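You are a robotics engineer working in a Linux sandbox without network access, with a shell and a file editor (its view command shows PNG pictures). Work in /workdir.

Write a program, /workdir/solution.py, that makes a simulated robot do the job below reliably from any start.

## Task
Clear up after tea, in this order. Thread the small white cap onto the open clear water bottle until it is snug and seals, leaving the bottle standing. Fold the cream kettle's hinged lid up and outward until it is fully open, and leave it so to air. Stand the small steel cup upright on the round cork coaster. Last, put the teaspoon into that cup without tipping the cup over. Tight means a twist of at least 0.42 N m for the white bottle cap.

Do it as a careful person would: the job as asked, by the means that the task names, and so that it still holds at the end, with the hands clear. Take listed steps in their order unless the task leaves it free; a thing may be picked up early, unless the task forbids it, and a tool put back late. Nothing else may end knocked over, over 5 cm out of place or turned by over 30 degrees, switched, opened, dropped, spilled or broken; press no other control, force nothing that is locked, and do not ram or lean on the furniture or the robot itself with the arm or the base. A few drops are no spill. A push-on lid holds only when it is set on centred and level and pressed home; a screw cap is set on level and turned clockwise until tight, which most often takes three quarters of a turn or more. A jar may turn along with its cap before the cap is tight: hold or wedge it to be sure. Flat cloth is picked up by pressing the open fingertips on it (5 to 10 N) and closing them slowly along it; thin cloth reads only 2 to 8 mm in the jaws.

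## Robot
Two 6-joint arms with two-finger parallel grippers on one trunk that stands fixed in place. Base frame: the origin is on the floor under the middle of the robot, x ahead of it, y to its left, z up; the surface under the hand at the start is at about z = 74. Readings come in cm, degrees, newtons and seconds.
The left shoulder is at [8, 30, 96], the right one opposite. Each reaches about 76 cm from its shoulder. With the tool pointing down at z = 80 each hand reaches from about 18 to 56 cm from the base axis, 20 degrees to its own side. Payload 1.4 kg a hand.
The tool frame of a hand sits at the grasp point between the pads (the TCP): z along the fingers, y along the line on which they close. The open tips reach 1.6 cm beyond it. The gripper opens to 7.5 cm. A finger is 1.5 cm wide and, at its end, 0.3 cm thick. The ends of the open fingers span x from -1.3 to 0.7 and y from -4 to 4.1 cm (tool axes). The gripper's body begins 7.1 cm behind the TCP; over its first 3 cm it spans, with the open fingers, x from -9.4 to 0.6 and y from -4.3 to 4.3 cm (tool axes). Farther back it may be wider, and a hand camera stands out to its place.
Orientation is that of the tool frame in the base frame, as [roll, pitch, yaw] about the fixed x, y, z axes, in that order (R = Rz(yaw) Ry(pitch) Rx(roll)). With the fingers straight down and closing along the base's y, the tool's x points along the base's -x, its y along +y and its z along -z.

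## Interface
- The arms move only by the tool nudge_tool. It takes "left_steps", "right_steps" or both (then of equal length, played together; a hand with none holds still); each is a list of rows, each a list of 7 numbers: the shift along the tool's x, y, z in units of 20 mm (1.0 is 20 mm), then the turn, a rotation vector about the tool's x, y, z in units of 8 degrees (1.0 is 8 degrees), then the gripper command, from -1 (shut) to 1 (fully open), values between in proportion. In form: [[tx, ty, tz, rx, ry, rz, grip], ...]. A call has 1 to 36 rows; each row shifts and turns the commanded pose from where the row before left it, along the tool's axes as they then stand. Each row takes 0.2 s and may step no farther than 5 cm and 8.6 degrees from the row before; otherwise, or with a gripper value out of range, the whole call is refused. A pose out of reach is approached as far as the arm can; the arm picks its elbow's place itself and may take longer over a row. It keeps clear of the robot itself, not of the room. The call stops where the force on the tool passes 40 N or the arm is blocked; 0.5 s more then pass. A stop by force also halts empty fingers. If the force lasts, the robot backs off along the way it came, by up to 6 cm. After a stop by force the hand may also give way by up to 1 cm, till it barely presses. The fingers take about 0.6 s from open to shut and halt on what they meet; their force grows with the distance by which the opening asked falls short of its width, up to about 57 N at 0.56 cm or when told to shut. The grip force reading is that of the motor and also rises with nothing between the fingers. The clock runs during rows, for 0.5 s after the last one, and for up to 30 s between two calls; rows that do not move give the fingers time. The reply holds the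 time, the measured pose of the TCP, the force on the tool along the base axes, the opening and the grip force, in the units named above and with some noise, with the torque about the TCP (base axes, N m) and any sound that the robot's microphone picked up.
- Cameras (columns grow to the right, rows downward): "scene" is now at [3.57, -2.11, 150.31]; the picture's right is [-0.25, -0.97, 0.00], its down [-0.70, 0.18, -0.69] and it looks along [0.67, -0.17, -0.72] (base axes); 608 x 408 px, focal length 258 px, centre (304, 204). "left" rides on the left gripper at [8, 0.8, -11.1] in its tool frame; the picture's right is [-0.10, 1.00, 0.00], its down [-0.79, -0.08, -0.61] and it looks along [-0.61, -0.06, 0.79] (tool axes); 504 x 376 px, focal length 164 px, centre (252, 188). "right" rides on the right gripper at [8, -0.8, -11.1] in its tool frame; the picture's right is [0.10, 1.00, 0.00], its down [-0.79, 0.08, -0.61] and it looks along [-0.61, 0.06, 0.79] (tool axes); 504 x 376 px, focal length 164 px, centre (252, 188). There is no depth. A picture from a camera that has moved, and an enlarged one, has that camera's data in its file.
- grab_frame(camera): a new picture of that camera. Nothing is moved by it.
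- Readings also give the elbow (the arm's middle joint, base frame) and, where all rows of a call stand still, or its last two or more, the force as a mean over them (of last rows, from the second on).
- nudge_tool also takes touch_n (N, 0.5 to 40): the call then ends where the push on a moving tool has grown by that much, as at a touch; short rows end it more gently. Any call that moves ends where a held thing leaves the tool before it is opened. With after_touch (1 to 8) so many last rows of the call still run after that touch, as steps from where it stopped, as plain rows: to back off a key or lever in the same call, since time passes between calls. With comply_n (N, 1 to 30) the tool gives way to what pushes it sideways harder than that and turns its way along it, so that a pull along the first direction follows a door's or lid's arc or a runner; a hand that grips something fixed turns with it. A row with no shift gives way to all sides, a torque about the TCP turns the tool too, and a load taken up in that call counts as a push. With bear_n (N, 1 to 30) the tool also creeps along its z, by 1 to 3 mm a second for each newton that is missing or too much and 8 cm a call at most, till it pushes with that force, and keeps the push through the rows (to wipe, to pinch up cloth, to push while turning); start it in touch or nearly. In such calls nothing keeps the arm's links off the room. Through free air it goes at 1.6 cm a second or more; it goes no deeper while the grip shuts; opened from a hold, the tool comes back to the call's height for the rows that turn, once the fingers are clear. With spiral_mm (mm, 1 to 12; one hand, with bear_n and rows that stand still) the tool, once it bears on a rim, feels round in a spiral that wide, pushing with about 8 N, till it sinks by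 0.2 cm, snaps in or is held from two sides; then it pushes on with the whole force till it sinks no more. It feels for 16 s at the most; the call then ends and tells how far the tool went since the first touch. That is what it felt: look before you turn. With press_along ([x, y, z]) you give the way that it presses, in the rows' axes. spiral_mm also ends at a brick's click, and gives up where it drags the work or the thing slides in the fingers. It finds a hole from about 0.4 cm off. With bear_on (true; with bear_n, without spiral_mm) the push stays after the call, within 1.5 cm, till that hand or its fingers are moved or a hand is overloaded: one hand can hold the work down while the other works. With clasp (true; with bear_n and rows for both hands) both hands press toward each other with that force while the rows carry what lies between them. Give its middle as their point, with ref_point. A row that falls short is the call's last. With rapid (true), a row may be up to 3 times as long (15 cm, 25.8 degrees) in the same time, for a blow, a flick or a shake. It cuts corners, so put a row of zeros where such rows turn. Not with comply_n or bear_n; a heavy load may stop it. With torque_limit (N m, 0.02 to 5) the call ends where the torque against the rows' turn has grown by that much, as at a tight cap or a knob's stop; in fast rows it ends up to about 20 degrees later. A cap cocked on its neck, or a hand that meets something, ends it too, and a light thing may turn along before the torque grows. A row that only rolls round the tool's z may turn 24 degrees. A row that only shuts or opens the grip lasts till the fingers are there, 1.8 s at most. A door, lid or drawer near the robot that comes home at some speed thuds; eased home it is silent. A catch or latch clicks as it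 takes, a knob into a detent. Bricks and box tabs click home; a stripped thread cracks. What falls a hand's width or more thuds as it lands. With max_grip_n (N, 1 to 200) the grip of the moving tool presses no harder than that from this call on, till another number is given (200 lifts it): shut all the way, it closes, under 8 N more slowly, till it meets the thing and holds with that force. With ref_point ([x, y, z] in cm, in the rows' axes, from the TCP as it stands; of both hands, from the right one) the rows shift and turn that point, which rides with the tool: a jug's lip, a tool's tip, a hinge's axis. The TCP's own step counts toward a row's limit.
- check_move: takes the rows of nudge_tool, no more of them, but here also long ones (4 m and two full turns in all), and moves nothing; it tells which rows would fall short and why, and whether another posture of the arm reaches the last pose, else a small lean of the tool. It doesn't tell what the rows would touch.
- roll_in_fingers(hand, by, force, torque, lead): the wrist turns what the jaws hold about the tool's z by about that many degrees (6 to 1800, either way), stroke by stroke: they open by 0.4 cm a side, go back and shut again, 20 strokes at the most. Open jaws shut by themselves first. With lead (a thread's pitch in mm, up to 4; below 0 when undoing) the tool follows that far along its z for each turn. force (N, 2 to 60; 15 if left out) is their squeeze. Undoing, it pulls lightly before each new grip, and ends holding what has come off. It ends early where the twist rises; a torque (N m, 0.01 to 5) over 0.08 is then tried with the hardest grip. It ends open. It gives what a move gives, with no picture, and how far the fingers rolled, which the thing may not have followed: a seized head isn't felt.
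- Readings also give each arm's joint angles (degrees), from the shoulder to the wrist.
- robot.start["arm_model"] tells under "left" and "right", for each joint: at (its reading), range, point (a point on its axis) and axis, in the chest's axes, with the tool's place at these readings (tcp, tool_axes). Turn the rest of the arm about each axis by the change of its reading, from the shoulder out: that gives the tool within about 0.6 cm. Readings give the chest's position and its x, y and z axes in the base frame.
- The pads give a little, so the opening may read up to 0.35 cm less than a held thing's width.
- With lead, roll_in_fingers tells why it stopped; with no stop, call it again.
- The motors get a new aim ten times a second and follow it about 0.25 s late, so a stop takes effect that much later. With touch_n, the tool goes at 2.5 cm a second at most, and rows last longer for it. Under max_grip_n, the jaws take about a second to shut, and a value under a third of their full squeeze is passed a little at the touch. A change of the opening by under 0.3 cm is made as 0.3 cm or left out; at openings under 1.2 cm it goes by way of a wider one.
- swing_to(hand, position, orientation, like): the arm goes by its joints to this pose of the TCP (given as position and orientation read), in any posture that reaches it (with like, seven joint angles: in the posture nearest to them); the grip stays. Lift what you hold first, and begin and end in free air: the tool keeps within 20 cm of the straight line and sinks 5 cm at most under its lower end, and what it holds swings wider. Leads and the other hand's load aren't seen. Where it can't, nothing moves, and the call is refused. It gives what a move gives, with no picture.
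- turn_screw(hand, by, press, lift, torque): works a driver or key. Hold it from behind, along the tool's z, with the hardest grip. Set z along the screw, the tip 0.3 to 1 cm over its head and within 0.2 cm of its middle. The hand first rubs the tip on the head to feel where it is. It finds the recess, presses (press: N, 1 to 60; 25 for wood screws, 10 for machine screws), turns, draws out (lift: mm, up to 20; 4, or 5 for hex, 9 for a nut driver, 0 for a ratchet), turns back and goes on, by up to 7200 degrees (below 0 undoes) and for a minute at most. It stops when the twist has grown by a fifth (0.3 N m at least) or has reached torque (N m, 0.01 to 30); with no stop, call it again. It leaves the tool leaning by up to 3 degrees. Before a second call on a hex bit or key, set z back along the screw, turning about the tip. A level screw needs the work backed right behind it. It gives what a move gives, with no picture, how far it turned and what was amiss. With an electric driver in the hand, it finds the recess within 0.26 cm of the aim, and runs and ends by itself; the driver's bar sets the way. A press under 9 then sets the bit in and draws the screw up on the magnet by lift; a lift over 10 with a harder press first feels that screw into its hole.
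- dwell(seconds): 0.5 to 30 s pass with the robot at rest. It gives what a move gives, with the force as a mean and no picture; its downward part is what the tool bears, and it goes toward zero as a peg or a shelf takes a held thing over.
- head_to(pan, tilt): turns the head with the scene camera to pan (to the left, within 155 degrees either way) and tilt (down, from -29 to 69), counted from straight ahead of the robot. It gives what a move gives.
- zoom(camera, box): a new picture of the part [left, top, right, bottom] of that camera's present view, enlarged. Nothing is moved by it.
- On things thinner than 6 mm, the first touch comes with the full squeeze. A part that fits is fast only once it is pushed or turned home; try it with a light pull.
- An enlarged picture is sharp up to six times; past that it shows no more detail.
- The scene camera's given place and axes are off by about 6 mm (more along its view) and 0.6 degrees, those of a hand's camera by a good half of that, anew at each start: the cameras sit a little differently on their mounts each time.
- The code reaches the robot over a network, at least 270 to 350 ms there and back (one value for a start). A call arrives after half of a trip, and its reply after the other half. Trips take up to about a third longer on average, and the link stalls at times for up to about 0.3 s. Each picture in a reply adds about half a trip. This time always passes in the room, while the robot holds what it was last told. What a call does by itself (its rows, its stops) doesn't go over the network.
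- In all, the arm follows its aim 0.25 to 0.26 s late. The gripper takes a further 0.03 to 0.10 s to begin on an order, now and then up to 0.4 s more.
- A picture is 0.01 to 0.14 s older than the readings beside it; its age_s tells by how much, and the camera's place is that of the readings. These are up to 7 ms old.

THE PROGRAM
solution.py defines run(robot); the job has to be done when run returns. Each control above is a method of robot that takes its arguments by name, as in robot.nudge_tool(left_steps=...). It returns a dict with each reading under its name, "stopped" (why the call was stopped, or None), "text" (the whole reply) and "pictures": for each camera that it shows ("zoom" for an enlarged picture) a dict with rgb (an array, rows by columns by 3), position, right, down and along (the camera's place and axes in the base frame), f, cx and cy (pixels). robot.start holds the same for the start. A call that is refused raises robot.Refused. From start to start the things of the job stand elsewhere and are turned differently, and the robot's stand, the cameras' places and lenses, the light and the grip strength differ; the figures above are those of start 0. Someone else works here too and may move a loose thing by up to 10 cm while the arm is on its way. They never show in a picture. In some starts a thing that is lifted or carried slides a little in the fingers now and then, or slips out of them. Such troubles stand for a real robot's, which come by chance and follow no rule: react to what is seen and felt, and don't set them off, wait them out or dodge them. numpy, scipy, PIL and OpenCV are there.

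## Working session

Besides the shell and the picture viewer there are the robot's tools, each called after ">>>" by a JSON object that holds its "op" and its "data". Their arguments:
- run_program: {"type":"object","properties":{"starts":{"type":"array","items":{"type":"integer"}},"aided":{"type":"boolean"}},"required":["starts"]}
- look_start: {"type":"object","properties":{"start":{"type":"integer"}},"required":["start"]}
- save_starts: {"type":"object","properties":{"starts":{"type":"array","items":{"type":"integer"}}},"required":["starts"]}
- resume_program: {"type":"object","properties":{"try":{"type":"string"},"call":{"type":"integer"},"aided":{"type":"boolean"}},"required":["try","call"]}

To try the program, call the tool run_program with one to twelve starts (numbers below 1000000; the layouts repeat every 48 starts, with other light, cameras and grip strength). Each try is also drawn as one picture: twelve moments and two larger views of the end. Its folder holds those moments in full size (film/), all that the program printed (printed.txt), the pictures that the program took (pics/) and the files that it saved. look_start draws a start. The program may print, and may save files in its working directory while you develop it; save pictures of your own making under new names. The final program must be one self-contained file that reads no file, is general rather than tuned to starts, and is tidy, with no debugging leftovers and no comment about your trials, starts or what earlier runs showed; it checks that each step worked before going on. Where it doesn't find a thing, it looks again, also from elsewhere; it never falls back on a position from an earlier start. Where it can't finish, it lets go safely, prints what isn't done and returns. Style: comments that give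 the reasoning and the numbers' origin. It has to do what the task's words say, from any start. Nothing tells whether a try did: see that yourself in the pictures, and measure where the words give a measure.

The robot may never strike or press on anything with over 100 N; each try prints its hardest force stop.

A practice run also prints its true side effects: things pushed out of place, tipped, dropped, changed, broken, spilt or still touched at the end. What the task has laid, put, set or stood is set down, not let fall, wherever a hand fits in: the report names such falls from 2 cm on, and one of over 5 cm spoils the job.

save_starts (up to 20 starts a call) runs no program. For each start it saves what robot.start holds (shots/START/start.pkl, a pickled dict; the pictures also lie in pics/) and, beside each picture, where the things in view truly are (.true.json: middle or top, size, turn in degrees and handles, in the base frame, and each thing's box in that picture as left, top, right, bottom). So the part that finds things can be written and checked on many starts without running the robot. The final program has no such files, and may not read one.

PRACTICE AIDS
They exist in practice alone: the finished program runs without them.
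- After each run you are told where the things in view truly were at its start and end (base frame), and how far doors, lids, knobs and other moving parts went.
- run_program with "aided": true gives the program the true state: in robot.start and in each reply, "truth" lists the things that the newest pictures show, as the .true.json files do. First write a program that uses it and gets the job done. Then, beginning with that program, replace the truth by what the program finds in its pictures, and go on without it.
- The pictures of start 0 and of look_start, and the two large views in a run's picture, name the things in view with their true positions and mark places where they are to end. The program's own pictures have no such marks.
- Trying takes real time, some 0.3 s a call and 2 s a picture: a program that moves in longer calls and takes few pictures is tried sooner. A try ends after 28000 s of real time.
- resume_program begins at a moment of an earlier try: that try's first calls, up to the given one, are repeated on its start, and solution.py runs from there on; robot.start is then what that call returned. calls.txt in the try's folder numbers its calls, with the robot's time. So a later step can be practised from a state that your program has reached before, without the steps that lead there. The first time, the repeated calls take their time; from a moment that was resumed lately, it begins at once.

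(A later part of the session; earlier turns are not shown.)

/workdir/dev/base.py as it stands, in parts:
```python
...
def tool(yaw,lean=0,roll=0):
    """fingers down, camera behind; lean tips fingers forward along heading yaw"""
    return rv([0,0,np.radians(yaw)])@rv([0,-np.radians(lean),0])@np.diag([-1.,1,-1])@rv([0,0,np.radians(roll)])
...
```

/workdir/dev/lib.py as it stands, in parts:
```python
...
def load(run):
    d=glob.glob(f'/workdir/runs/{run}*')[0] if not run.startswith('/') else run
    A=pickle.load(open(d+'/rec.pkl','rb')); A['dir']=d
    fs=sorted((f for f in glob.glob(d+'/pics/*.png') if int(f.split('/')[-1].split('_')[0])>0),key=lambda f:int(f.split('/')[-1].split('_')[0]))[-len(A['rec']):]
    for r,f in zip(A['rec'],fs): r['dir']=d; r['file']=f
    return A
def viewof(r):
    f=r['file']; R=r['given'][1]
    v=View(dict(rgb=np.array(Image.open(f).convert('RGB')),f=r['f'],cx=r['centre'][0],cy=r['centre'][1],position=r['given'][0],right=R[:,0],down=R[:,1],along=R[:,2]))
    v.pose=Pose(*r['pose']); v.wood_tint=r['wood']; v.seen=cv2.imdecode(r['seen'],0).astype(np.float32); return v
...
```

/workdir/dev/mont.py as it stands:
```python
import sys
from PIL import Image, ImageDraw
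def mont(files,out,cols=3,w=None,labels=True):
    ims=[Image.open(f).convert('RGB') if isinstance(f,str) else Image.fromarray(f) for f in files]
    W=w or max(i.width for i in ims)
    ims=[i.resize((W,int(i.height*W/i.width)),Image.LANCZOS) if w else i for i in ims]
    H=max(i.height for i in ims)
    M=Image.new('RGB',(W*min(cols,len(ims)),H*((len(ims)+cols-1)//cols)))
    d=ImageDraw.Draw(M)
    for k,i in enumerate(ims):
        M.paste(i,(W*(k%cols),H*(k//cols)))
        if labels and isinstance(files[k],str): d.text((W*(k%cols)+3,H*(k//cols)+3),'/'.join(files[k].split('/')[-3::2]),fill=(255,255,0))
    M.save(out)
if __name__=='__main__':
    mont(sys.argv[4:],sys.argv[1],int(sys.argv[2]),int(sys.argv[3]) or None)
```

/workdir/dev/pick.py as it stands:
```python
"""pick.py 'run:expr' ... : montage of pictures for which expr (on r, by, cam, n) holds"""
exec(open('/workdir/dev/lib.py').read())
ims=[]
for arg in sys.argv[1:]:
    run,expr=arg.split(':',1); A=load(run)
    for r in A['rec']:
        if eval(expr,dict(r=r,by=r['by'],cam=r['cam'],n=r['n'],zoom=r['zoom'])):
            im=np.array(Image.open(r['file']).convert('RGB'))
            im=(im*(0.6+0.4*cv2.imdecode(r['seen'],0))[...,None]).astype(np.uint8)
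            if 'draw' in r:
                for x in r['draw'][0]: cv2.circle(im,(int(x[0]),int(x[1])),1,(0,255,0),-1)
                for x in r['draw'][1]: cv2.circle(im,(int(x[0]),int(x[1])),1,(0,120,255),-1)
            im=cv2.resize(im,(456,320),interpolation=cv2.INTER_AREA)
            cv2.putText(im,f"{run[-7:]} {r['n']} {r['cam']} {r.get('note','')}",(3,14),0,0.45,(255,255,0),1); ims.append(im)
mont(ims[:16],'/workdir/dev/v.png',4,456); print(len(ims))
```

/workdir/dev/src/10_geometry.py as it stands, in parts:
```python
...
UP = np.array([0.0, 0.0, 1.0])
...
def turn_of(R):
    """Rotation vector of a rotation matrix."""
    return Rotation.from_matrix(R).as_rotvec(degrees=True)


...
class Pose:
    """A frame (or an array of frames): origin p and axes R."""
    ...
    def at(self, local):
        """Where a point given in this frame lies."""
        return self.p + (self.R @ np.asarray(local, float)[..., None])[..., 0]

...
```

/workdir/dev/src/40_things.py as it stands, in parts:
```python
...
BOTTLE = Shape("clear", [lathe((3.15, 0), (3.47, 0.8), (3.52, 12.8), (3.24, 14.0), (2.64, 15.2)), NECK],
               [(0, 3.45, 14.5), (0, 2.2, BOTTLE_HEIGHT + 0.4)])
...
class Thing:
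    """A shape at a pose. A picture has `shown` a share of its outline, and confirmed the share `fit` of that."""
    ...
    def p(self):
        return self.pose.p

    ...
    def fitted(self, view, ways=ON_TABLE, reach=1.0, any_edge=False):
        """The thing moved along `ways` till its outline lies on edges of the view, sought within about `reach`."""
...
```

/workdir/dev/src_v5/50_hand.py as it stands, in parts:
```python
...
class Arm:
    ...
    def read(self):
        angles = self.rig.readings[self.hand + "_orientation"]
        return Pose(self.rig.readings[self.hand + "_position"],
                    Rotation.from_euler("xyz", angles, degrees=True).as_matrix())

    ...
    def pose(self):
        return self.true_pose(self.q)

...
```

>>> {"op": "run_program", "data": {"starts": [2,3,11,12,4,5], "aided": true}}

```text
start 2: the program crashed; ended at 118 s after 77 calls; force stops 0; side effects: water bottle is still touched; water bottle/cap is still touched; picture: runs/026_start2/film.png
truly, at the start (base frame, cm): water bottle middle [56.1, 4.3, 82.9], turned -26.0 degrees; kettle lid middle [65.7, -9.9, 93.9], turned to -0.0 degrees (shut 0.0, open 82.0); steel cup middle [52.6, -29.0, 76.6], turned -64.0 degrees; coaster middle [46.6, -14.1, 74.3], turned 19.0 degrees; teaspoon middle [33.0, -13.7, 74.7], turned 62.0 degrees; white bottle cap middle [55.4, 16.0, 74.8], turned -180.0 degrees; kettle switch middle [70.9, -19.7, 76.2], turned to -0.0 degrees (shut 0.0, open 14.0); kettle middle [68.5, -10.0, 83.8], turned 0.0 degrees; battery middle [60.5, -56.0, 74.5], turned 90.0 degrees; wipe pack lid middle [74.5, 36.5, 79.0], turned to -0.0 degrees (shut 0.0, open 150.0); wet wipe pack middle [74.5, 36.5, 76.6], turned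 112.0 degrees; battery middle [63.0, -56.0, 74.5], turned -100.0 degrees; used battery box middle [58.0, -65.5, 76.2], turned -180.0 degrees; drying cloth middle [77.9, -42.2, 74.1], its own corners [[88.5, -26.3, 74.2], [62.9, -31.3, 74.5], [67.7, -57.2, 74.1], [93.2, -52.1, 74.3]], 100% lying open
truly, at the end (base frame, cm): water bottle middle [56.1, 4.3, 83.0], turned -27.0 degrees; kettle lid middle [65.7, -9.9, 93.9], turned to -0.0 degrees (shut 0.0, open 82.0); steel cup middle [52.6, -29.0, 76.6], turned -64.0 degrees; coaster middle [46.6, -14.1, 74.3], turned 19.0 degrees; teaspoon middle [33.0, -13.7, 74.7], turned 62.0 degrees; white bottle cap middle [55.2, 16.0, 77.5], turned 180.0 degrees; kettle middle [68.5, -10.0, 83.8], turned 0.0 degrees; wipe pack lid middle [74.5, 36.5, 79.0], turned to -0.0 degrees (shut 0.0, open 150.0); wet wipe pack middle [74.5, 36.5, 76.6], turned 112.0 degrees; kettle switch middle [70.9, -19.7, 76.2], turned to -0.0 degrees (shut 0.0, open 14.0); blue bottle cap middle [91.0, -1.1, 89.8], turned 180.0 degrees; frosted bottle middle [91.0, -1.1, 82.1], turned -180.0 degrees; steel flask middle [92.0, 17.9, 84.6], turned 60.0 degrees; white strainer collar middle [94.8, 31.4, 75.8], turned 180.0 degrees; toothpick tray middle [89.0, -23.5, 74.4], turned -160.0 degrees
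truly, parts that move: kettle lid turns from 0 (shut) to 82 (open) degrees: -0 at the start, -0 to -0 on the way, -0 at the end; kettle switch turns from 0 (shut) to 14 (open) degrees: -0 at the start, -0 to -0 on the way, -0 at the end; wipe pack lid turns from 0 (shut) to 150 (open) degrees: -0 at the start, -0 to -0 on the way, -0 at the end
Traceback (most recent call last):
  File "solution.py", line 1698, in run
    try: _run(robot)
         ~~~~^^^^^^^
  File "solution.py", line 1641, in run
    to_do[0][1](rig)
    ~~~~~~~~~~~^^^^^
  File "solution.py", line 1306, in cap_bottle
    set_cap_on(rig, heading, lean, first)
    ~~~~~~~~~~^^^^^^^^^^^^^^^^^^^^^^^^^^^
  File "solution.py", line 1247, in set_cap_on
    take(rig, arm, "cap", pinch(rig.things["cap"].p + 0.2 * UP, heading, lean), 6.5, CAP_WIDTHS, squeeze=45)
    ~~~~^^^^^^^^^^^^^^^^^^^^^^^^^^^^^^^^^^^^^^^^^^^^^^^^^^^^^^^^^^^^^^^^^^^^^^^^^^^^^^^^^^^^^^^^^^^^^^^^^^^^
  File "solution.py", line 1100, in take
    see_load(rig, arm)
    ~~~~~~~~^^^^^^^^^^
  File "solution.py", line 1112, in see_load
    now = fits[fits[1].fit > fits[0].fit + 0.1]
          ~~~~^^^^^^^^^^^^^^^^^^^^^^^^^^^^^^^^^
TypeError: list indices must be integers or slices, not numpy.bool

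start 3: the program crashed; ended at 120 s after 81 calls; force stops 0; side effects: water bottle is still touched; water bottle/cap is still touched; picture: runs/026_start3/film.png
truly, at the start (base frame, cm): water bottle middle [41.3, 8.6, 82.9], turned 54.0 degrees; kettle lid middle [64.5, 8.1, 93.9], turned to -0.0 degrees (shut 0.0, open 82.0); steel cup middle [55.5, -23.4, 76.6], turned 111.0 degrees; coaster middle [51.3, -4.7, 74.3], turned 46.0 degrees; teaspoon middle [42.8, -16.1, 74.7], turned 101.0 degrees; white bottle cap middle [38.8, 19.2, 74.8], turned -135.0 degrees; wipe pack lid middle [37.5, 53.8, 79.0], turned to -0.0 degrees (shut 0.0, open 150.0); wet wipe pack middle [37.4, 53.7, 76.6], turned 157.0 degrees; steel flask middle [63.0, 52.9, 84.6], turned 105.0 degrees; kettle middle [66.5, 10.1, 83.8], turned 45.0 degrees; blue bottle cap middle [76.1, 32.2, 89.8], turned -135.0 degrees; frosted bottle middle [76.1, 32.2, 82.1], turned -135.0 degrees; white strainer collar middle [55.5, 64.5, 75.8], turned -135.0 degrees; crumpled wipe middle [48.7, 71.2, 74.8], its own corners [[51.7, 77.5, 74.5], [43.8, 73.5, 75.0], [44.7, 64.2, 74.9], [55.6, 76.0, 74.3]], 51% lying open
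truly, at the end (base frame, cm): water bottle middle [41.3, 8.7, 83.0], turned 54.0 degrees; kettle lid middle [64.5, 8.1, 93.9], turned to -0.0 degrees (shut 0.0, open 82.0); steel cup middle [55.5, -23.4, 76.6], turned 111.0 degrees; coaster middle [51.3, -4.7, 74.3], turned 46.0 degrees; white bottle cap middle [38.7, 19.2, 78.0], turned -135.0 degrees; kettle middle [66.5, 10.1, 83.8], turned 45.0 degrees; wipe pack lid middle [37.5, 53.8, 79.0], turned to -0.0 degrees (shut 0.0, open 150.0); wet wipe pack middle [37.4, 53.7, 76.6], turned 157.0 degrees; frosted bottle middle [76.1, 32.2, 82.1], turned -135.0 degrees; blue bottle cap middle [76.1, 32.2, 89.8], turned -135.0 degrees; steel flask middle [63.0, 52.9, 84.6], turned 105.0 degrees
truly, parts that move: kettle lid turns from 0 (shut) to 82 (open) degrees: -0 at the start, -0 to -0 on the way, -0 at the end; wipe pack lid turns from 0 (shut) to 150 (open) degrees: -0 at the start, -0 to -0 on the way, -0 at the end; kettle switch turns from 0 (shut) to 14 (open) degrees: -0 at the start, -0 to -0 on the way, -0 at the end
Traceback (most recent call last):
  File "solution.py", line 1698, in run
    try: _run(robot)
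         ~~~~^^^^^^^
  File "solution.py", line 1641, in run
    to_do[0][1](rig)
    ~~~~~~~~~~~^^^^^
  File "solution.py", line 1306, in cap_bottle
    set_cap_on(rig, heading, lean, first)
    ~~~~~~~~~~^^^^^^^^^^^^^^^^^^^^^^^^^^^
  File "solution.py", line 1247, in set_cap_on
    take(rig, arm, "cap", pinch(rig.things["cap"].p + 0.2 * UP, heading, lean), 6.5, CAP_WIDTHS, squeeze=45)
    ~~~~^^^^^^^^^^^^^^^^^^^^^^^^^^^^^^^^^^^^^^^^^^^^^^^^^^^^^^^^^^^^^^^^^^^^^^^^^^^^^^^^^^^^^^^^^^^^^^^^^^^^
  File "solution.py", line 1100, in take
    see_load(rig, arm)
    ~~~~~~~~^^^^^^^^^^
  File "solution.py", line 1112, in see_load
    now = fits[fits[1].fit > fits[0].fit + 0.1]
          ~~~~^^^^^^^^^^^^^^^^^^^^^^^^^^^^^^^^^
TypeError: list indices must be integers or slices, not numpy.bool

start 11: the program crashed; ended at 121 s after 78 calls; force stops 0; side effects: water bottle is still touched; water bottle/cap is still touched; picture: runs/026_start11/film.png
truly, at the start (base frame, cm): water bottle middle [40.5, 18.6, 82.9], turned 3.0 degrees; kettle lid middle [61.3, -7.0, 93.9], turned to -0.0 degrees (shut 0.0, open 82.0); steel cup middle [42.8, -36.4, 76.6], turned -60.0 degrees; coaster middle [42.3, -3.1, 74.3], turned -88.0 degrees; teaspoon middle [30.8, -2.0, 74.7], turned 69.0 degrees; white bottle cap middle [51.0, 18.9, 74.8], turned -180.0 degrees; kettle switch middle [66.5, -16.8, 76.2], turned to -0.0 degrees (shut 0.0, open 14.0); kettle middle [64.1, -7.1, 83.8], turned 0.0 degrees; wipe pack lid middle [74.5, 31.5, 79.0], turned to -0.0 degrees (shut 0.0, open 150.0); wet wipe pack middle [74.5, 31.5, 76.6], turned 112.0 degrees; battery middle [60.5, -61.0, 74.5], turned 90.0 degrees; battery middle [63.0, -61.0, 74.5], turned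 -100.0 degrees; drying cloth middle [77.9, -47.2, 74.1], its own corners [[88.5, -31.3, 74.2], [62.9, -36.3, 74.5], [67.7, -62.2, 74.1], [93.2, -57.1, 74.3]], 100% lying open
truly, at the end (base frame, cm): water bottle middle [41.5, 18.9, 83.0], turned 25.0 degrees; kettle lid middle [61.3, -7.0, 93.9], turned to -0.0 degrees (shut 0.0, open 82.0); steel cup middle [42.8, -36.4, 76.6], turned -60.0 degrees; coaster middle [42.3, -3.1, 74.3], turned -88.0 degrees; teaspoon middle [30.8, -2.0, 74.7], turned 69.0 degrees; white bottle cap middle [50.9, 18.8, 77.4], turned -179.0 degrees; wet wipe pack middle [74.5, 31.5, 76.6], turned 112.0 degrees; kettle middle [64.1, -7.1, 83.8], turned 0.0 degrees; kettle switch middle [66.5, -16.8, 76.2], turned to -0.0 degrees (shut 0.0, open 14.0); frosted bottle middle [86.6, 1.8, 82.1], turned -180.0 degrees; blue bottle cap middle [86.6, 1.8, 89.8], turned 180.0 degrees; steel flask middle [92.0, 12.9, 84.6], turned 60.0 degrees; white strainer collar middle [94.8, 26.4, 75.8], turned 180.0 degrees
truly, parts that move: kettle lid turns from 0 (shut) to 82 (open) degrees: -0 at the start, -0 to -0 on the way, -0 at the end; kettle switch turns from 0 (shut) to 14 (open) degrees: -0 at the start, -0 to -0 on the way, -0 at the end; wipe pack lid turns from 0 (shut) to 150 (open) degrees: -0 at the start, -0 to -0 on the way, -0 at the end
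Traceback (most recent call last):
  File "solution.py", line 1698, in run
    try: _run(robot)
         ~~~~^^^^^^^
  File "solution.py", line 1641, in run
    to_do[0][1](rig)
    ~~~~~~~~~~~^^^^^
  File "solution.py", line 1306, in cap_bottle
    set_cap_on(rig, heading, lean, first)
    ~~~~~~~~~~^^^^^^^^^^^^^^^^^^^^^^^^^^^
  File "solution.py", line 1247, in set_cap_on
    take(rig, arm, "cap", pinch(rig.things["cap"].p + 0.2 * UP, heading, lean), 6.5, CAP_WIDTHS, squeeze=45)
    ~~~~^^^^^^^^^^^^^^^^^^^^^^^^^^^^^^^^^^^^^^^^^^^^^^^^^^^^^^^^^^^^^^^^^^^^^^^^^^^^^^^^^^^^^^^^^^^^^^^^^^^^
  File "solution.py", line 1100, in take
    see_load(rig, arm)
    ~~~~~~~~^^^^^^^^^^
  File "solution.py", line 1112, in see_load
    now = fits[fits[1].fit > fits[0].fit + 0.1]
          ~~~~^^^^^^^^^^^^^^^^^^^^^^^^^^^^^^^^^
TypeError: list indices must be integers or slices, not numpy.bool

start 12: the program crashed; ended at 118 s after 79 calls; force stops 0; side effects: water bottle is still touched; water bottle/cap is still touched; picture: runs/026_start12/film.png
truly, at the start (base frame, cm): water bottle middle [62.4, 18.3, 82.9], turned -105.0 degrees; kettle lid middle [67.7, 0.1, 93.9], turned to -0.0 degrees (shut 0.0, open 82.0); steel cup middle [52.4, -16.5, 76.6], turned 57.0 degrees; coaster middle [51.4, 3.8, 74.3], turned 146.0 degrees; teaspoon middle [37.0, 1.1, 74.7], turned -101.0 degrees; white bottle cap middle [57.4, 26.0, 74.8], turned -180.0 degrees; used battery box middle [53.0, -55.5, 76.2], turned -180.0 degrees; wipe pack lid middle [69.5, 46.5, 79.0], turned to -0.0 degrees (shut 0.0, open 150.0); drying cloth middle [72.9, -32.2, 74.1], its own corners [[83.5, -16.3, 74.2], [57.9, -21.3, 74.5], [62.7, -47.2, 74.1], [88.2, -42.1, 74.3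]], 100% lying open; wet wipe pack middle [69.5, 46.5, 76.6], turned 112.0 degrees; kettle switch middle [72.9, -9.7, 76.2], turned to -0.0 degrees (shut 0.0, open 14.0); kettle middle [70.5, 0.0, 83.8], turned 0.0 degrees
truly, at the end (base frame, cm): water bottle middle [62.4, 18.3, 83.0], turned -105.0 degrees; kettle lid middle [67.7, 0.1, 93.9], turned to -0.0 degrees (shut 0.0, open 82.0); coaster middle [51.4, 3.8, 74.3], turned 146.0 degrees; teaspoon middle [37.0, 1.1, 74.7], turned -101.0 degrees; white bottle cap middle [57.2, 26.0, 77.3], turned -180.0 degrees; kettle middle [70.5, 0.0, 83.8], turned 0.0 degrees; wipe pack lid middle [69.5, 46.5, 79.0], turned to -0.0 degrees (shut 0.0, open 150.0); wet wipe pack middle [69.5, 46.5, 76.6], turned 112.0 degrees; steel flask middle [87.0, 27.9, 84.6], turned 60.0 degrees; kettle switch middle [72.9, -9.7, 76.2], turned to -0.0 degrees (shut 0.0, open 14.0); blue bottle cap middle [93.0, 8.9, 89.8], turned 180.0 degrees; frosted bottle middle [93.0, 8.9, 82.1], turned -180.0 degrees; white strainer collar middle [89.8, 41.4, 75.8], turned 180.0 degrees; toothpick tray middle [84.0, -13.5, 74.4], turned -160.0 degrees; crumpled wipe middle [89.8, 50.9, 74.8], its own corners [[96.4, 53.2, 74.5], [87.9, 56.0, 75.0], [82.0, 48.7, 74.9], [98.1, 49.4, 74.3]], 51% lying open
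truly, parts that move: kettle lid turns from 0 (shut) to 82 (open) degrees: -0 at the start, -0 to -0 on the way, -0 at the end; wipe pack lid turns from 0 (shut) to 150 (open) degrees: -0 at the start, -0 to -0 on the way, -0 at the end; kettle switch turns from 0 (shut) to 14 (open) degrees: -0 at the start, -0 to -0 on the way, -0 at the end
Traceback (most recent call last):
  File "solution.py", line 1698, in run
    try: _run(robot)
         ~~~~^^^^^^^
  File "solution.py", line 1641, in run
    to_do[0][1](rig)
    ~~~~~~~~~~~^^^^^
  File "solution.py", line 1306, in cap_bottle
    set_cap_on(rig, heading, lean, first)
    ~~~~~~~~~~^^^^^^^^^^^^^^^^^^^^^^^^^^^
  File "solution.py", line 1247, in set_cap_on
    take(rig, arm, "cap", pinch(rig.things["cap"].p + 0.2 * UP, heading, lean), 6.5, CAP_WIDTHS, squeeze=45)
    ~~~~^^^^^^^^^^^^^^^^^^^^^^^^^^^^^^^^^^^^^^^^^^^^^^^^^^^^^^^^^^^^^^^^^^^^^^^^^^^^^^^^^^^^^^^^^^^^^^^^^^^^
  File "solution.py", line 1100, in take
    see_load(rig, arm)
    ~~~~~~~~^^^^^^^^^^
  File "solution.py", line 1112, in see_load
    now = fits[fits[1].fit > fits[0].fit + 0.1]
          ~~~~^^^^^^^^^^^^^^^^^^^^^^^^^^^^^^^^^
TypeError: list indices must be integers or slices, not numpy.bool

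start 4: the program crashed; ended at 118 s after 80 calls; force stops 0; side effects: water bottle is still touched; water bottle/cap is still touched; picture: runs/026_start4/film.png
truly, at the start (base frame, cm): water bottle middle [39.5, 24.1, 82.9], turned -91.0 degrees; kettle lid middle [61.2, 0.1, 93.9], turned to -0.0 degrees (shut 0.0, open 82.0); steel cup middle [34.8, -17.7, 76.6], turned 147.0 degrees; coaster middle [45.3, 0.8, 74.3], turned -171.0 degrees; teaspoon middle [31.1, -3.7, 74.7], turned 39.0 degrees; white bottle cap middle [50.9, 26.0, 74.8], turned -180.0 degrees; battery middle [55.5, -46.0, 74.5], turned 90.0 degrees; used battery box middle [53.0, -55.5, 76.2], turned -180.0 degrees; kettle switch middle [66.4, -9.7, 76.2], turned to -0.0 degrees (shut 0.0, open 14.0); drying cloth middle [72.9, -32.2, 74.1], its own corners [[83.5, -16.3, 74.2], [57.9, -21.3, 74.5], [62.7, -47.2, 74.1], [88.2, -42.1, 74.3]], 100% lying open; kettle middle [64.0, 0.0, 83.8], turned 0.0 degrees; wipe pack lid middle [69.5, 46.5, 79.0], turned to -0.0 degrees (shut 0.0, open 150.0); wet wipe pack middle [69.5, 46.5, 76.6], turned 112.0 degrees
truly, at the end (base frame, cm): water bottle middle [39.8, 24.4, 83.0], turned -81.0 degrees; kettle lid middle [61.2, 0.1, 93.9], turned to -0.0 degrees (shut 0.0, open 82.0); steel cup middle [34.8, -17.7, 76.6], turned 147.0 degrees; coaster middle [45.3, 0.8, 74.3], turned -171.0 degrees; teaspoon middle [31.1, -3.7, 74.7], turned 39.0 degrees; white bottle cap middle [50.8, 26.0, 77.5], turned -180.0 degrees; wet wipe pack middle [69.5, 46.5, 76.6], turned 112.0 degrees; kettle middle [64.0, 0.0, 83.8], turned 0.0 degrees; steel flask middle [87.0, 27.9, 84.6], turned 60.0 degrees; kettle switch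 middle [66.4, -9.7, 76.2], turned to -0.0 degrees (shut 0.0, open 14.0); frosted bottle middle [86.5, 8.9, 82.1], turned -180.0 degrees; blue bottle cap middle [86.5, 8.9, 89.8], turned 180.0 degrees; white strainer collar middle [89.8, 41.4, 75.8], turned 180.0 degrees
truly, parts that move: kettle lid turns from 0 (shut) to 82 (open) degrees: -0 at the start, -0 to -0 on the way, -0 at the end; kettle switch turns from 0 (shut) to 14 (open) degrees: -0 at the start, -0 to -0 on the way, -0 at the end; wipe pack lid turns from 0 (shut) to 150 (open) degrees: -0 at the start, -0 to -0 on the way, -0 at the end
Traceback (most recent call last):
  File "solution.py", line 1698, in run
    try: _run(robot)
         ~~~~^^^^^^^
  File "solution.py", line 1641, in run
    to_do[0][1](rig)
    ~~~~~~~~~~~^^^^^
  File "solution.py", line 1306, in cap_bottle
    set_cap_on(rig, heading, lean, first)
    ~~~~~~~~~~^^^^^^^^^^^^^^^^^^^^^^^^^^^
  File "solution.py", line 1247, in set_cap_on
    take(rig, arm, "cap", pinch(rig.things["cap"].p + 0.2 * UP, heading, lean), 6.5, CAP_WIDTHS, squeeze=45)
    ~~~~^^^^^^^^^^^^^^^^^^^^^^^^^^^^^^^^^^^^^^^^^^^^^^^^^^^^^^^^^^^^^^^^^^^^^^^^^^^^^^^^^^^^^^^^^^^^^^^^^^^^
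  File "solution.py", line 1100, in take
    see_load(rig, arm)
    ~~~~~~~~^^^^^^^^^^
  File "solution.py", line 1112, in see_load
    now = fits[fits[1].fit > fits[0].fit + 0.1]
          ~~~~^^^^^^^^^^^^^^^^^^^^^^^^^^^^^^^^^
TypeError: list indices must be integers or slices, not numpy.bool

start 5: the program crashed; ended at 129 s after 89 calls; force stops 0; side effects: water bottle is still touched; water bottle/cap is still touched; picture: runs/026_start5/film.png
truly, at the start (base frame, cm): water bottle middle [38.9, 8.8, 82.9], turned 59.0 degrees; kettle lid middle [61.6, -4.9, 93.9], turned to -0.0 degrees (shut 0.0, open 82.0); steel cup middle [44.8, -27.7, 76.6], turned 5.0 degrees; coaster middle [45.0, -6.5, 74.3], turned 6.0 degrees; teaspoon middle [28.0, -7.2, 74.7], turned 84.0 degrees; white bottle cap middle [51.3, 21.0, 74.8], turned -180.0 degrees; battery middle [55.5, -51.0, 74.5], turned 90.0 degrees; battery middle [58.0, -51.0, 74.5], turned -100.0 degrees; wipe pack lid middle [69.5, 41.5, 79.0], turned to -0.0 degrees (shut 0.0, open 150.0); kettle switch middle [66.8, -14.7, 76.2], turned to -0.0 degrees (shut 0.0, open 14.0); wet wipe pack middle [69.5, 41.5, 76.6], turned 112.0 degrees; kettle middle [64.4, -5.0, 83.8], turned 0.0 degrees; used battery box middle [53.0, -60.5, 76.2], turned -180.0 degrees; drying cloth middle [72.9, -37.2, 74.1], its own corners [[83.5, -21.3, 74.2], [57.9, -26.3, 74.5], [62.7, -52.2, 74.1], [88.2, -47.1, 74.3]], 100% lying open
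truly, at the end (base frame, cm): water bottle middle [39.1, 9.3, 83.0], turned 51.0 degrees; kettle lid middle [61.6, -4.9, 93.9], turned to -0.0 degrees (shut 0.0, open 82.0); steel cup middle [44.8, -27.7, 76.6], turned 5.0 degrees; coaster middle [45.0, -6.5, 74.3], turned 6.0 degrees; white bottle cap middle [51.1, 20.9, 77.4], turned 180.0 degrees; wipe pack lid middle [69.5, 41.5, 79.0], turned to -0.0 degrees (shut 0.0, open 150.0); wet wipe pack middle [69.5, 41.5, 76.6], turned 112.0 degrees; kettle middle [64.4, -5.0, 83.8], turned 0.0 degrees; steel flask middle [87.0, 22.9, 84.6], turned 60.0 degrees; kettle switch middle [66.8, -14.7, 76.2], turned to -0.0 degrees (shut 0.0, open 14.0); frosted bottle middle [86.8, 3.9, 82.1], turned -180.0 degrees; blue bottle cap middle [86.8, 3.9, 89.8], turned 180.0 degrees; white strainer collar middle [89.8, 36.4, 75.8], turned 180.0 degrees
truly, parts that move: kettle lid turns from 0 (shut) to 82 (open) degrees: -0 at the start, -0 to -0 on the way, -0 at the end; wipe pack lid turns from 0 (shut) to 150 (open) degrees: -0 at the start, -0 to -0 on the way, -0 at the end; kettle switch turns from 0 (shut) to 14 (open) degrees: -0 at the start, -0 to -0 on the way, -0 at the end
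Traceback (most recent call last):
  File "solution.py", line 1698, in run
    try: _run(robot)
         ~~~~^^^^^^^
  File "solution.py", line 1641, in run
    to_do[0][1](rig)
    ~~~~~~~~~~~^^^^^
  File "solution.py", line 1306, in cap_bottle
    set_cap_on(rig, heading, lean, first)
    ~~~~~~~~~~^^^^^^^^^^^^^^^^^^^^^^^^^^^
  File "solution.py", line 1247, in set_cap_on
    take(rig, arm, "cap", pinch(rig.things["cap"].p + 0.2 * UP, heading, lean), 6.5, CAP_WIDTHS, squeeze=45)
    ~~~~^^^^^^^^^^^^^^^^^^^^^^^^^^^^^^^^^^^^^^^^^^^^^^^^^^^^^^^^^^^^^^^^^^^^^^^^^^^^^^^^^^^^^^^^^^^^^^^^^^^^
  File "solution.py", line 1100, in take
    see_load(rig, arm)
    ~~~~~~~~^^^^^^^^^^
  File "solution.py", line 1112, in see_load
    now = fits[fits[1].fit > fits[0].fit + 0.1]
          ~~~~^^^^^^^^^^^^^^^^^^^^^^^^^^^^^^^^^
TypeError: list indices must be integers or slices, not numpy.bool
```

```bash
cd /workdir; sed -i 's/    now = fits\[fits\[1\].fit > fits\[0\].fit + 0.1\]/    now = fits[1] if fits[1].fit > fits[0].fit + 0.1 else fits[0]/' dev/src/68_carry.py; grep -n "now = fits" dev/src/68_carry.py; for s in 2 3 11 12 4 5; do echo == $s; grep -h -A12 "^again bottle" runs/026_start$s/log.txt | grep -v "^again cap\|^cap\|^  #.* l n" | cut -c1-200; done; python3 dev/pick.py $(for s in 2 3 11 12 4 5; do echo "026_start$s:cam=='right'and('hold_bottle'in(by))"; done)
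```

```text
69:    now = fits[1] if fits[1].fit > fits[0].fit + 0.1 else fits[0]
== 2
again bottle scene [56.99  4.31 74.  ] [56.98  4.3  74.  ] 1.0 0.88 water bottle:[56.1, 4.3, 82.9] y-26.0 t0
  #61 97.8 r n=2 [53.71  0.97 86.66] F [-2.9, -1.8, 3.5] T [0.03, -0.04, 0.05] g 7.49 0.1  
hand sees bottle (array([-0.01,  0.19, -0.31]), np.float64(0.9259259259259259), np.float64(0.7848837209302325)) water bottle:[56.1, 4.3, 82.9] y-26.0 t0
  #64 101.2 r n=7 [56.56  3.82 86.45] F [-3.1, -2.6, 2.5] T [0.07, -0.01, 0.01] g 7.49 0.1  
  #65 102.7 r n=1 [56.47  3.96 86.48] F [-1.4, -2.2, 2.8] T [-0.05, 0.01, 0.04] g 6.44 32.2 {'max_grip_n': 40} 
held bottle [56.98  4.3  74.  ] [56.97  4.23 91.9 ] 0.99 0.54 water bottle:[56.1, 4.3, 83.0] y-26.0 t0
== 3
again bottle scene [41.1   8.89 74.  ] [41.09  8.88 74.  ] 0.99 1.0 water bottle:[41.3, 8.6, 82.9] y54.0 t0
  #63 98.9 r n=3 [40.11  4.25 85.29] F [-3.1, -3.5, 3.9] T [0.02, -0.08, 0.1] g 7.49 0.1  
hand sees bottle (array([ 0.05,  0.25, -0.66]), np.float64(0.6461538461538462), np.float64(0.7558139534883721)) water bottle:[41.3, 8.6, 82.9] y54.0 t0
  #66 102.3 r n=7 [40.85  8.28 85.17] F [-2.4, -2.5, -0.3] T [0.05, -0.08, 0.03] g 7.49 0.1  
  #67 103.7 r n=1 [40.78  8.3  85.06] F [-2.2, -3.0, -0.9] T [-0.02, -0.04, 0.0] g 6.4 34.3 {'max_grip_n': 40} 
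held bottle [41.09  8.88 74.  ] [41.26  8.93 91.9 ] 0.9 0.71 water bottle:[41.3, 8.6, 83.0] y54.0 t0
== 11
again bottle scene [40.33 19.16 74.  ] [40.36 19.17 74.  ] 0.91 0.85 water bottle:[40.5, 18.6, 82.9] y3.0 t0
  #61 98.8 r n=3 [35.57 18.69 83.96] F [-2.3, -6.2, 2.5] T [-0.01, -0.02, -0.05] g 7.49 0.0  
hand sees bottle (array([ 0.13, -0.69, -0.68]), np.float64(0.6625766871165644), np.float64(0.9261363636363636)) water bottle:[40.5, 18.6, 82.9] y3.0 t0
  #64 102.1 r n=7 [39.91 18.83 83.95] F [-2.5, -6.2, 2.0] T [0.06, 0.0, -0.08] g 7.49 0.0  
  #65 103.1 r n=1 [39.74 19.   84.01] F [-0.1, 1.3, -1.6] T [0.03, -0.06, -0.07] g 7.49 0.0  
  #66 104.4 r n=1 [39.74 18.96 84.  ] F [0.4, -2.9, 1.0] T [0.05, -0.01, 0.06] g 6.34 38.8 {'max_grip_n': 40} 
held bottle [40.36 19.17 74.  ] [41.38 19.39 91.9 ] 0.65 0.43 water bottle:[41.5, 18.9, 83.0] y25.0 t0
== 12
again bottle scene [62.73 18.65 74.  ] [62.73 18.65 74.  ] 0.98 0.78 water bottle:[62.4, 18.3, 82.9] y-105.0 t0
  #62 97.0 r n=2 [59.73 15.07 86.55] F [-5.6, -5.7, 3.8] T [0.03, -0.1, 0.02] g 7.49 0.0  
  #63 98.1 r n=1 [59.48 15.23 86.23] F [-4.1, -4.0, 4.4] T [0.05, -0.04, -0.06] g 7.49 0.1  
hand sees bottle (array([-0.01,  0.07, -0.72]), np.float64(0.8071428571428572), np.float64(0.8187134502923976)) water bottle:[62.4, 18.3, 82.9] y-105.0 t0
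  #66 101.3 r n=7 [62.32 18.08 86.56] F [-12.0, -8.8, 4.9] T [0.04, -0.08, 0.03] g 7.49 0.1  
  #67 103.2 r n=1 [62.32 18.24 86.61] F [-4.0, -4.5, 2.2] T [-0.05, 0.07, 0.03] g 6.4 33.6 {'max_grip_n': 40} 
held bottle [62.73 18.65 74.  ] [62.68 18.65 91.9 ] 0.97 0.43 water bottle:[62.4, 18.3, 83.0] y-105.0 t0
== 4
again bottle scene [39.75 23.99 74.  ] [39.77 24.   74.  ] 0.91 0.77 water bottle:[39.5, 24.1, 82.9] y-91.0 t0
  #63 97.8 r n=3 [35.43 22.28 85.19] F [-2.6, -4.8, 3.0] T [0.06, 0.03, -0.1] g 7.49 0.0  
hand sees bottle (array([ 0.02, -0.52, -0.28]), np.float64(0.9090909090909091), np.float64(0.8265895953757225)) water bottle:[39.5, 24.1, 82.9] y-91.0 t0
  #66 100.9 r n=7 [39.25 23.52 85.24] F [-2.8, -6.2, 2.3] T [0.08, -0.03, -0.08] g 7.49 0.1  
  #67 101.9 r n=1 [39.   23.67 85.28] F [-2.2, -6.2, 1.9] T [0.05, 0.0, -0.03] g 7.49 0.0  
  #68 103.3 r n=1 [39.06 23.68 85.35] F [-2.5, -6.2, 2.7] T [-0.08, 0.16, -0.02] g 6.4 34.9 {'max_grip_n': 40} 
held bottle [39.77 24.   74.  ] [40.1  24.37 91.9 ] 0.71 0.36 water bottle:[39.8, 24.4, 83.0] y-81.0 t1
== 5
again bottle scene [38.76  8.66 74.  ] [38.75  8.66 74.  ] 0.94 0.7 water bottle:[38.9, 8.8, 82.9] y59.0 t0
  #69 104.1 r n=6 [34.19  8.41 83.83] F [-1.3, 0.4, 3.2] T [-0.06, -0.03, -0.06] g 7.51 0.1  
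  #70 105.2 r n=1 [33.93  8.79 83.85] F [-0.4, -7.2, 2.2] T [-0.01, 0.02, 0.11] g 7.51 0.0  
hand sees bottle (array([ 0.08,  0.2 , -0.38]), np.float64(0.5828571428571429), np.float64(1.0)) water bottle:[39.0, 9.2, 82.9] y51.0 t0
  #73 108.5 r n=7 [37.87  8.62 83.83] F [-2.4, -3.9, 2.8] T [-0.03, -0.02, -0.08] g 7.51 0.1  
  #74 109.9 r n=1 [37.96  8.7  83.96] F [-3.0, -2.4, 1.1] T [0.13, 0.04, 0.0] g 6.35 37.8 {'max_grip_n': 40} 
held bottle [38.75  8.66 74.  ] [38.85  9.1  91.9 ] 0.91 0.41 water bottle:[39.0, 9.2, 83.0] y51.0 t0
12
```

View /workdir/dev/v.png

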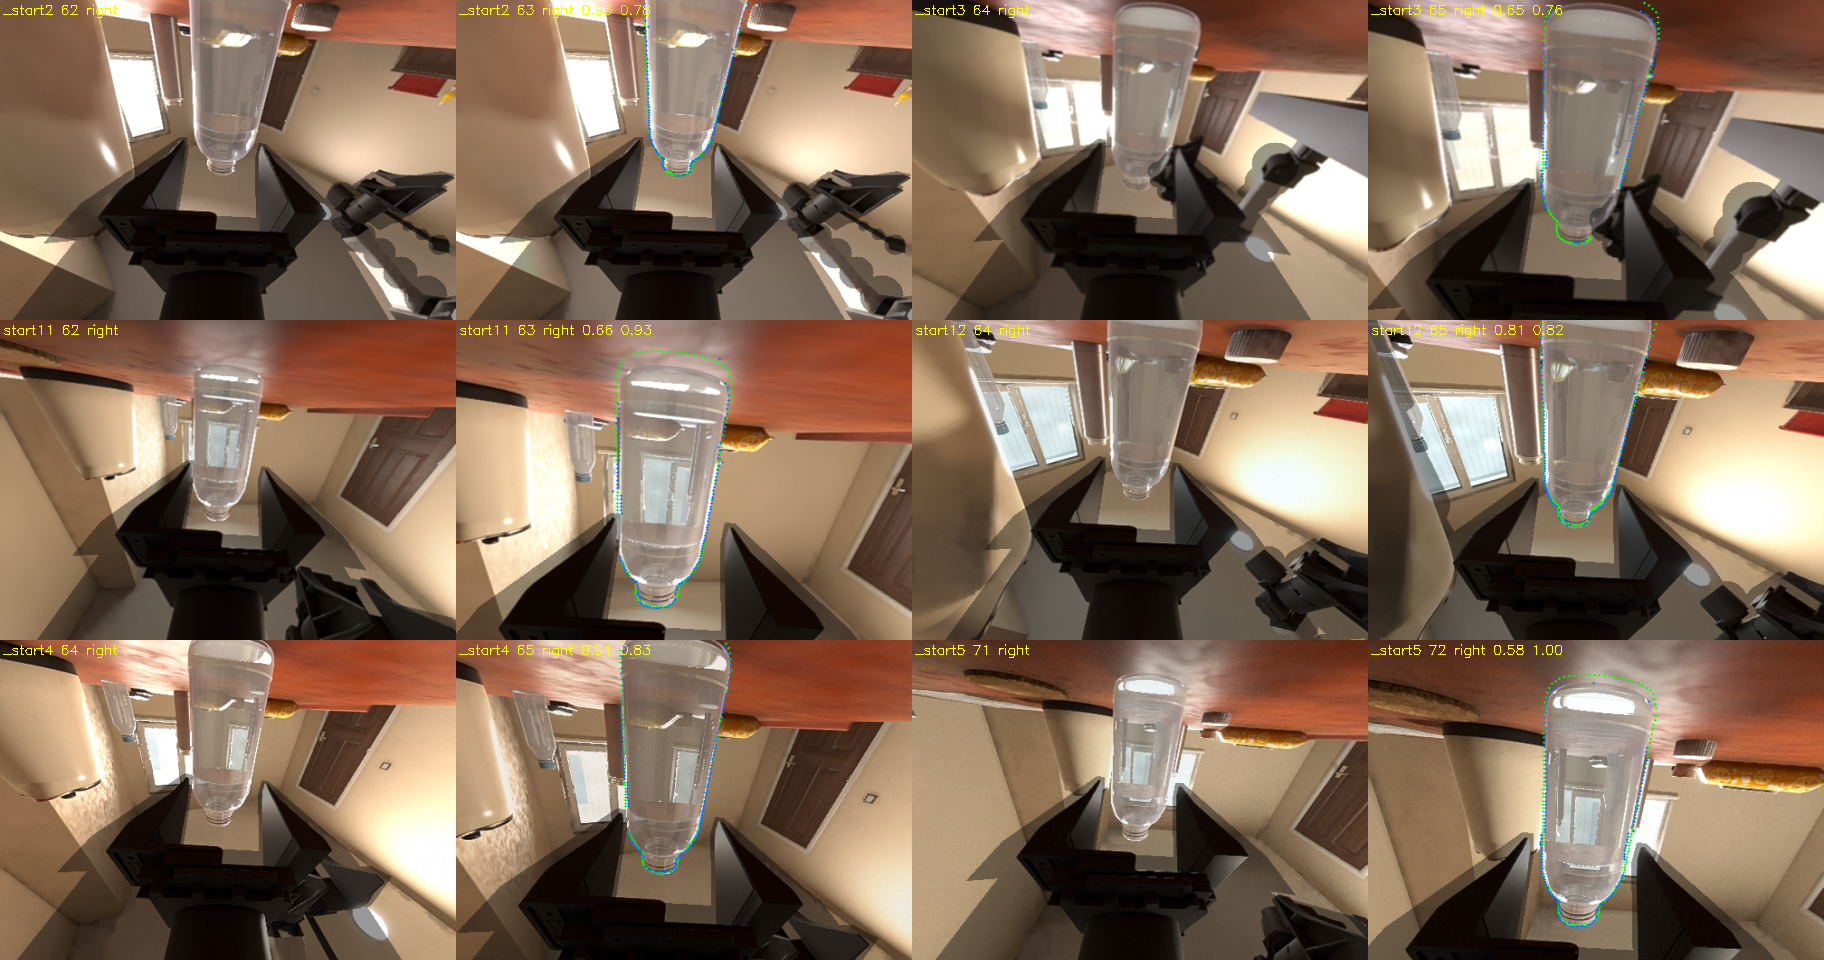

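```bash
cd /workdir; grep -h -A22 "^hold" runs/026_start5/log.txt | cut -c1-260 | head -24; grep -h -A8 "^hold" runs/026_start11/log.txt | cut -c1-200; python3 - <<'E'
exec(open('/workdir/dev/lib.py').read())
for s in (2,3,11,12,4,5):
    A=load(f'026_start{s}'); r=[r for r in A['rec'] if r['cam']=='right' and 'hold_bottle' in r['by']][-1]
    v=viewof(r); tool=Pose(*r['arms']['right'][:2]); g=Thing(BOTTLE,Pose(*r['guess']))
    x,y,z=tool.R.T; ahead=np.cross(y,UP); ahead*=np.sign(ahead@z)
    ways=np.array([np.r_[y,0,0,0],np.r_[ahead,0,0,0],np.r_[UP,0,0,0]*0.7,np.r_[0,0,0,y*1.5],np.r_[0,0,0,ahead*1.5]])
    t=g.fitted(v,ways,0.8,True); h=tool.p[2]-74
    print(s,'q',r['arms']['right'][3],'cam z',v.pose.p[2].round(2),'fit',round(t.fit,2),'at grip (y,ahead,up)',np.array([y,ahead,UP])@(t.pose.at([0,0,h])-g.pose.at([0,0,h])),'tilt',np.array([y,ahead])@turn_of(t.pose.R@g.pose.R.T), 'err',A['errors']['right'][:6])
E
```

```text
hold -2.0 79.0 10.0 1.6 -1.2
  #60 88.8 r n=1 [ 26.58 -37.99  96.9 ] F [0.8, 0.2, -0.7] T [-0.01, -0.07, -0.03] g 7.51 0.1  
  #61 95.3 r n=30 [32.33  1.21 84.96] F [1.0, -6.0, 1.3] T [-0.02, -0.01, 0.04] g 7.51 0.1  right hand out of reach, approached as far as the arm can: row 27 (row 27: the arm would meet the robot's body; short by 1.2 cm and 2.0 degrees)
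  #62 96.3 r n=6 [32.32  1.4  84.91] F [0.3, -6.4, 1.4] T [0.02, 0.02, 0.08] g 7.51 0.0  right hand out of reach, approached as far as the arm can: row 1 (row 1: the arm would meet the robot's body; short by 1.0 cm and 2.0 degrees)
  #63 97.3 r n=6 [32.32  1.42 84.92] F [-0.2, -3.1, 1.2] T [-0.02, 0.02, 0.05] g 7.51 0.0  right hand out of reach, approached as far as the arm can: row 1 (row 1: the arm would meet the robot's body; short by 1.1 cm and 2.0 degrees)
  #64 98.4 r n=6 [32.32  1.42 84.92] F [0.6, -3.6, 0.8] T [-0.02, 0.01, 0.01] g 7.51 0.1  right hand out of reach, approached as far as the arm can: row 1 (row 1: the arm would meet the robot's body; short by 1.1 cm and 2.0 degrees)
  #65 99.5 r n=6 [32.31  1.42 84.92] F [1.0, -3.4, 1.1] T [0.0, 0.02, 0.03] g 7.51 0.0  right hand out of reach, approached as far as the arm can: row 1 (row 1: the arm would meet the robot's body; short by 1.2 cm and 2.0 degrees)
  #66 100.5 r n=6 [32.31  1.43 84.92] F [0.7, -4.3, 1.0] T [0.0, 0.0, 0.06] g 7.51 0.1  right hand out of reach, approached as far as the arm can: row 1 (row 1: the arm would meet the robot's body; short by 1.1 cm and 2.0 degrees)
  #67 101.5 r n=6 [32.31  1.44 84.92] F [0.8, -3.2, 2.0] T [0.01, 0.02, 0.05] g 7.51 0.1  right hand out of reach, approached as far as the arm can: row 1 (row 1: the arm would meet the robot's body; short by 1.1 cm and 2.0 degrees)
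again bottle scene [38.76  8.66 74.  ] [38.75  8.66 74.  ] 0.94 0.7 water bottle:[38.9, 8.8, 82.9] y59.0 t0
  #69 104.1 r n=6 [34.19  8.41 83.83] F [-1.3, 0.4, 3.2] T [-0.06, -0.03, -0.06] g 7.51 0.1  
  #70 105.2 r n=1 [33.93  8.79 83.85] F [-0.4, -7.2, 2.2] T [-0.01, 0.02, 0.11] g 7.51 0.0  
hand sees bottle (array([ 0.08,  0.2 , -0.38]), np.float64(0.5828571428571429), np.float64(1.0)) water bottle:[39.0, 9.2, 82.9] y51.0 t0
  #73 108.5 r n=7 [37.87  8.62 83.83] F [-2.4, -3.9, 2.8] T [-0.03, -0.02, -0.08] g 7.51 0.1  
  #74 109.9 r n=1 [37.96  8.7  83.96] F [-3.0, -2.4, 1.1] T [0.13, 0.04, 0.0] g 6.35 37.8 {'max_grip_n': 40} 
held bottle [38.75  8.66 74.  ] [38.85  9.1  91.9 ] 0.91 0.41 water bottle:[39.0, 9.2, 83.0] y51.0 t0
cap 0.0 0.0 65.0 -60.0
  #76 111.7 l n=1 [27.21 38.27 97.25] F [2.5, 0.8, 0.1] T [-0.03, -0.05, -0.04] g 6.5 0.0  
  #77 115.8 l n=16 [51.39 21.04 82.1 ] F [-12.6, 3.1, -0.5] T [-0.04, 0.02, -0.04] g 6.5 0.0  
  #78 116.8 l n=1 [50.86 21.17 81.6 ] F [-8.1, 1.1, 1.0] T [-0.02, -0.06, -0.01] g 6.5 0.1  
again cap left [51.29 20.89 74.  ] [51.25 20.91 74.  ] 1.0 1.0 white bottle cap:[51.3, 21.0, 74.8] y-180.0 t0
  #81 119.5 l n=3 [51.06 20.98 78.4 ] F [7.3, -0.1, 1.7] T [0.04, 0.07, 0.09] g 6.5 0.0  
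again cap left [51.25 20.91 74.  ] [51.26 20.88 74.  ] 1.0 1.0 white bottle cap:[51.3, 21.0, 74.8] y-180.0 t0
hold 6.0 79.0 10.0 1.6 -1.1
  #58 88.7 r n=1 [ 27.05 -39.37  97.47] F [-2.1, 0.7, -1.3] T [-0.02, 0.04, 0.03] g 7.49 0.1  
  #59 96.9 r n=36 [32.55 18.19 83.53] F [-1.4, -8.4, 3.5] T [0.02, 0.04, 0.01] g 7.49 0.0  
again bottle scene [40.33 19.16 74.  ] [40.36 19.17 74.  ] 0.91 0.85 water bottle:[40.5, 18.6, 82.9] y3.0 t0
  #61 98.8 r n=3 [35.57 18.69 83.96] F [-2.3, -6.2, 2.5] T [-0.01, -0.02, -0.05] g 7.49 0.0  
hand sees bottle (array([ 0.13, -0.69, -0.68]), np.float64(0.6625766871165644), np.float64(0.9261363636363636)) water bottle:[40.5, 18.6, 82.9] y3.0 t0
  #64 102.1 r n=7 [39.91 18.83 83.95] F [-2.5, -6.2, 2.0] T [0.06, 0.0, -0.08] g 7.49 0.0  
  #65 103.1 r n=1 [39.74 19.   84.01] F [-0.1, 1.3, -1.6] T [0.03, -0.06, -0.07] g 7.49 0.0  
  #66 104.4 r n=1 [39.74 18.96 84.  ] F [0.4, -2.9, 1.0] T [0.05, -0.01, 0.06] g 6.34 38.8 {'max_grip_n': 40} 
2 q [ 28.35  50.67 116.   -76.06 -16.36   1.1 ] cam z 78.41 fit 0.92 at grip (y,ahead,up) [ 0.22 -0.26  0.09] tilt [-0.52  0.13] err [-0.41  0.47  0.22 -2.6  -1.6  -0.17]
3 q [ 32.04  43.38 128.86 -75.64 -43.84  -5.21] cam z 78.22 fit 0.7 at grip (y,ahead,up) [ 0.28 -0.64  0.36] tilt [ 0.   -0.15] err [-0.38  0.05  0.61 -0.89 -2.48  0.37]
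11 q [ 73.52  54.54  88.73 -26.7   65.02  24.87] cam z 77.84 fit 0.84 at grip (y,ahead,up) [-0.6   0.25  1.27] tilt [2.43 0.12] err [ 0.18  0.8   0.33  0.85 -0.03  1.89]
12 q [ 39.72  67.62  74.42 -54.51  -5.55  -3.17] cam z 77.8 fit 0.86 at grip (y,ahead,up) [ 0.13 -0.65  0.52] tilt [-0.44 -0.29] err [-0.68  0.53  0.87  0.58 -1.36  3.67]
4 q [ 72.68  55.47  94.44 -53.57  47.41   7.26] cam z 78.46 fit 0.85 at grip (y,ahead,up) [-0.51 -0.28  0.17] tilt [ 0.38 -0.19] err [0.65 0.95 0.35 1.27 3.6  0.72]
5 q [ 71.84  40.84 113.5  -27.62  66.16  40.33] cam z 78.41 fit 0.75 at grip (y,ahead,up) [0.23 0.1  0.61] tilt [0.37 0.74] err [ 0.95  0.87  0.27  1.66  4.01 -2.27]
```

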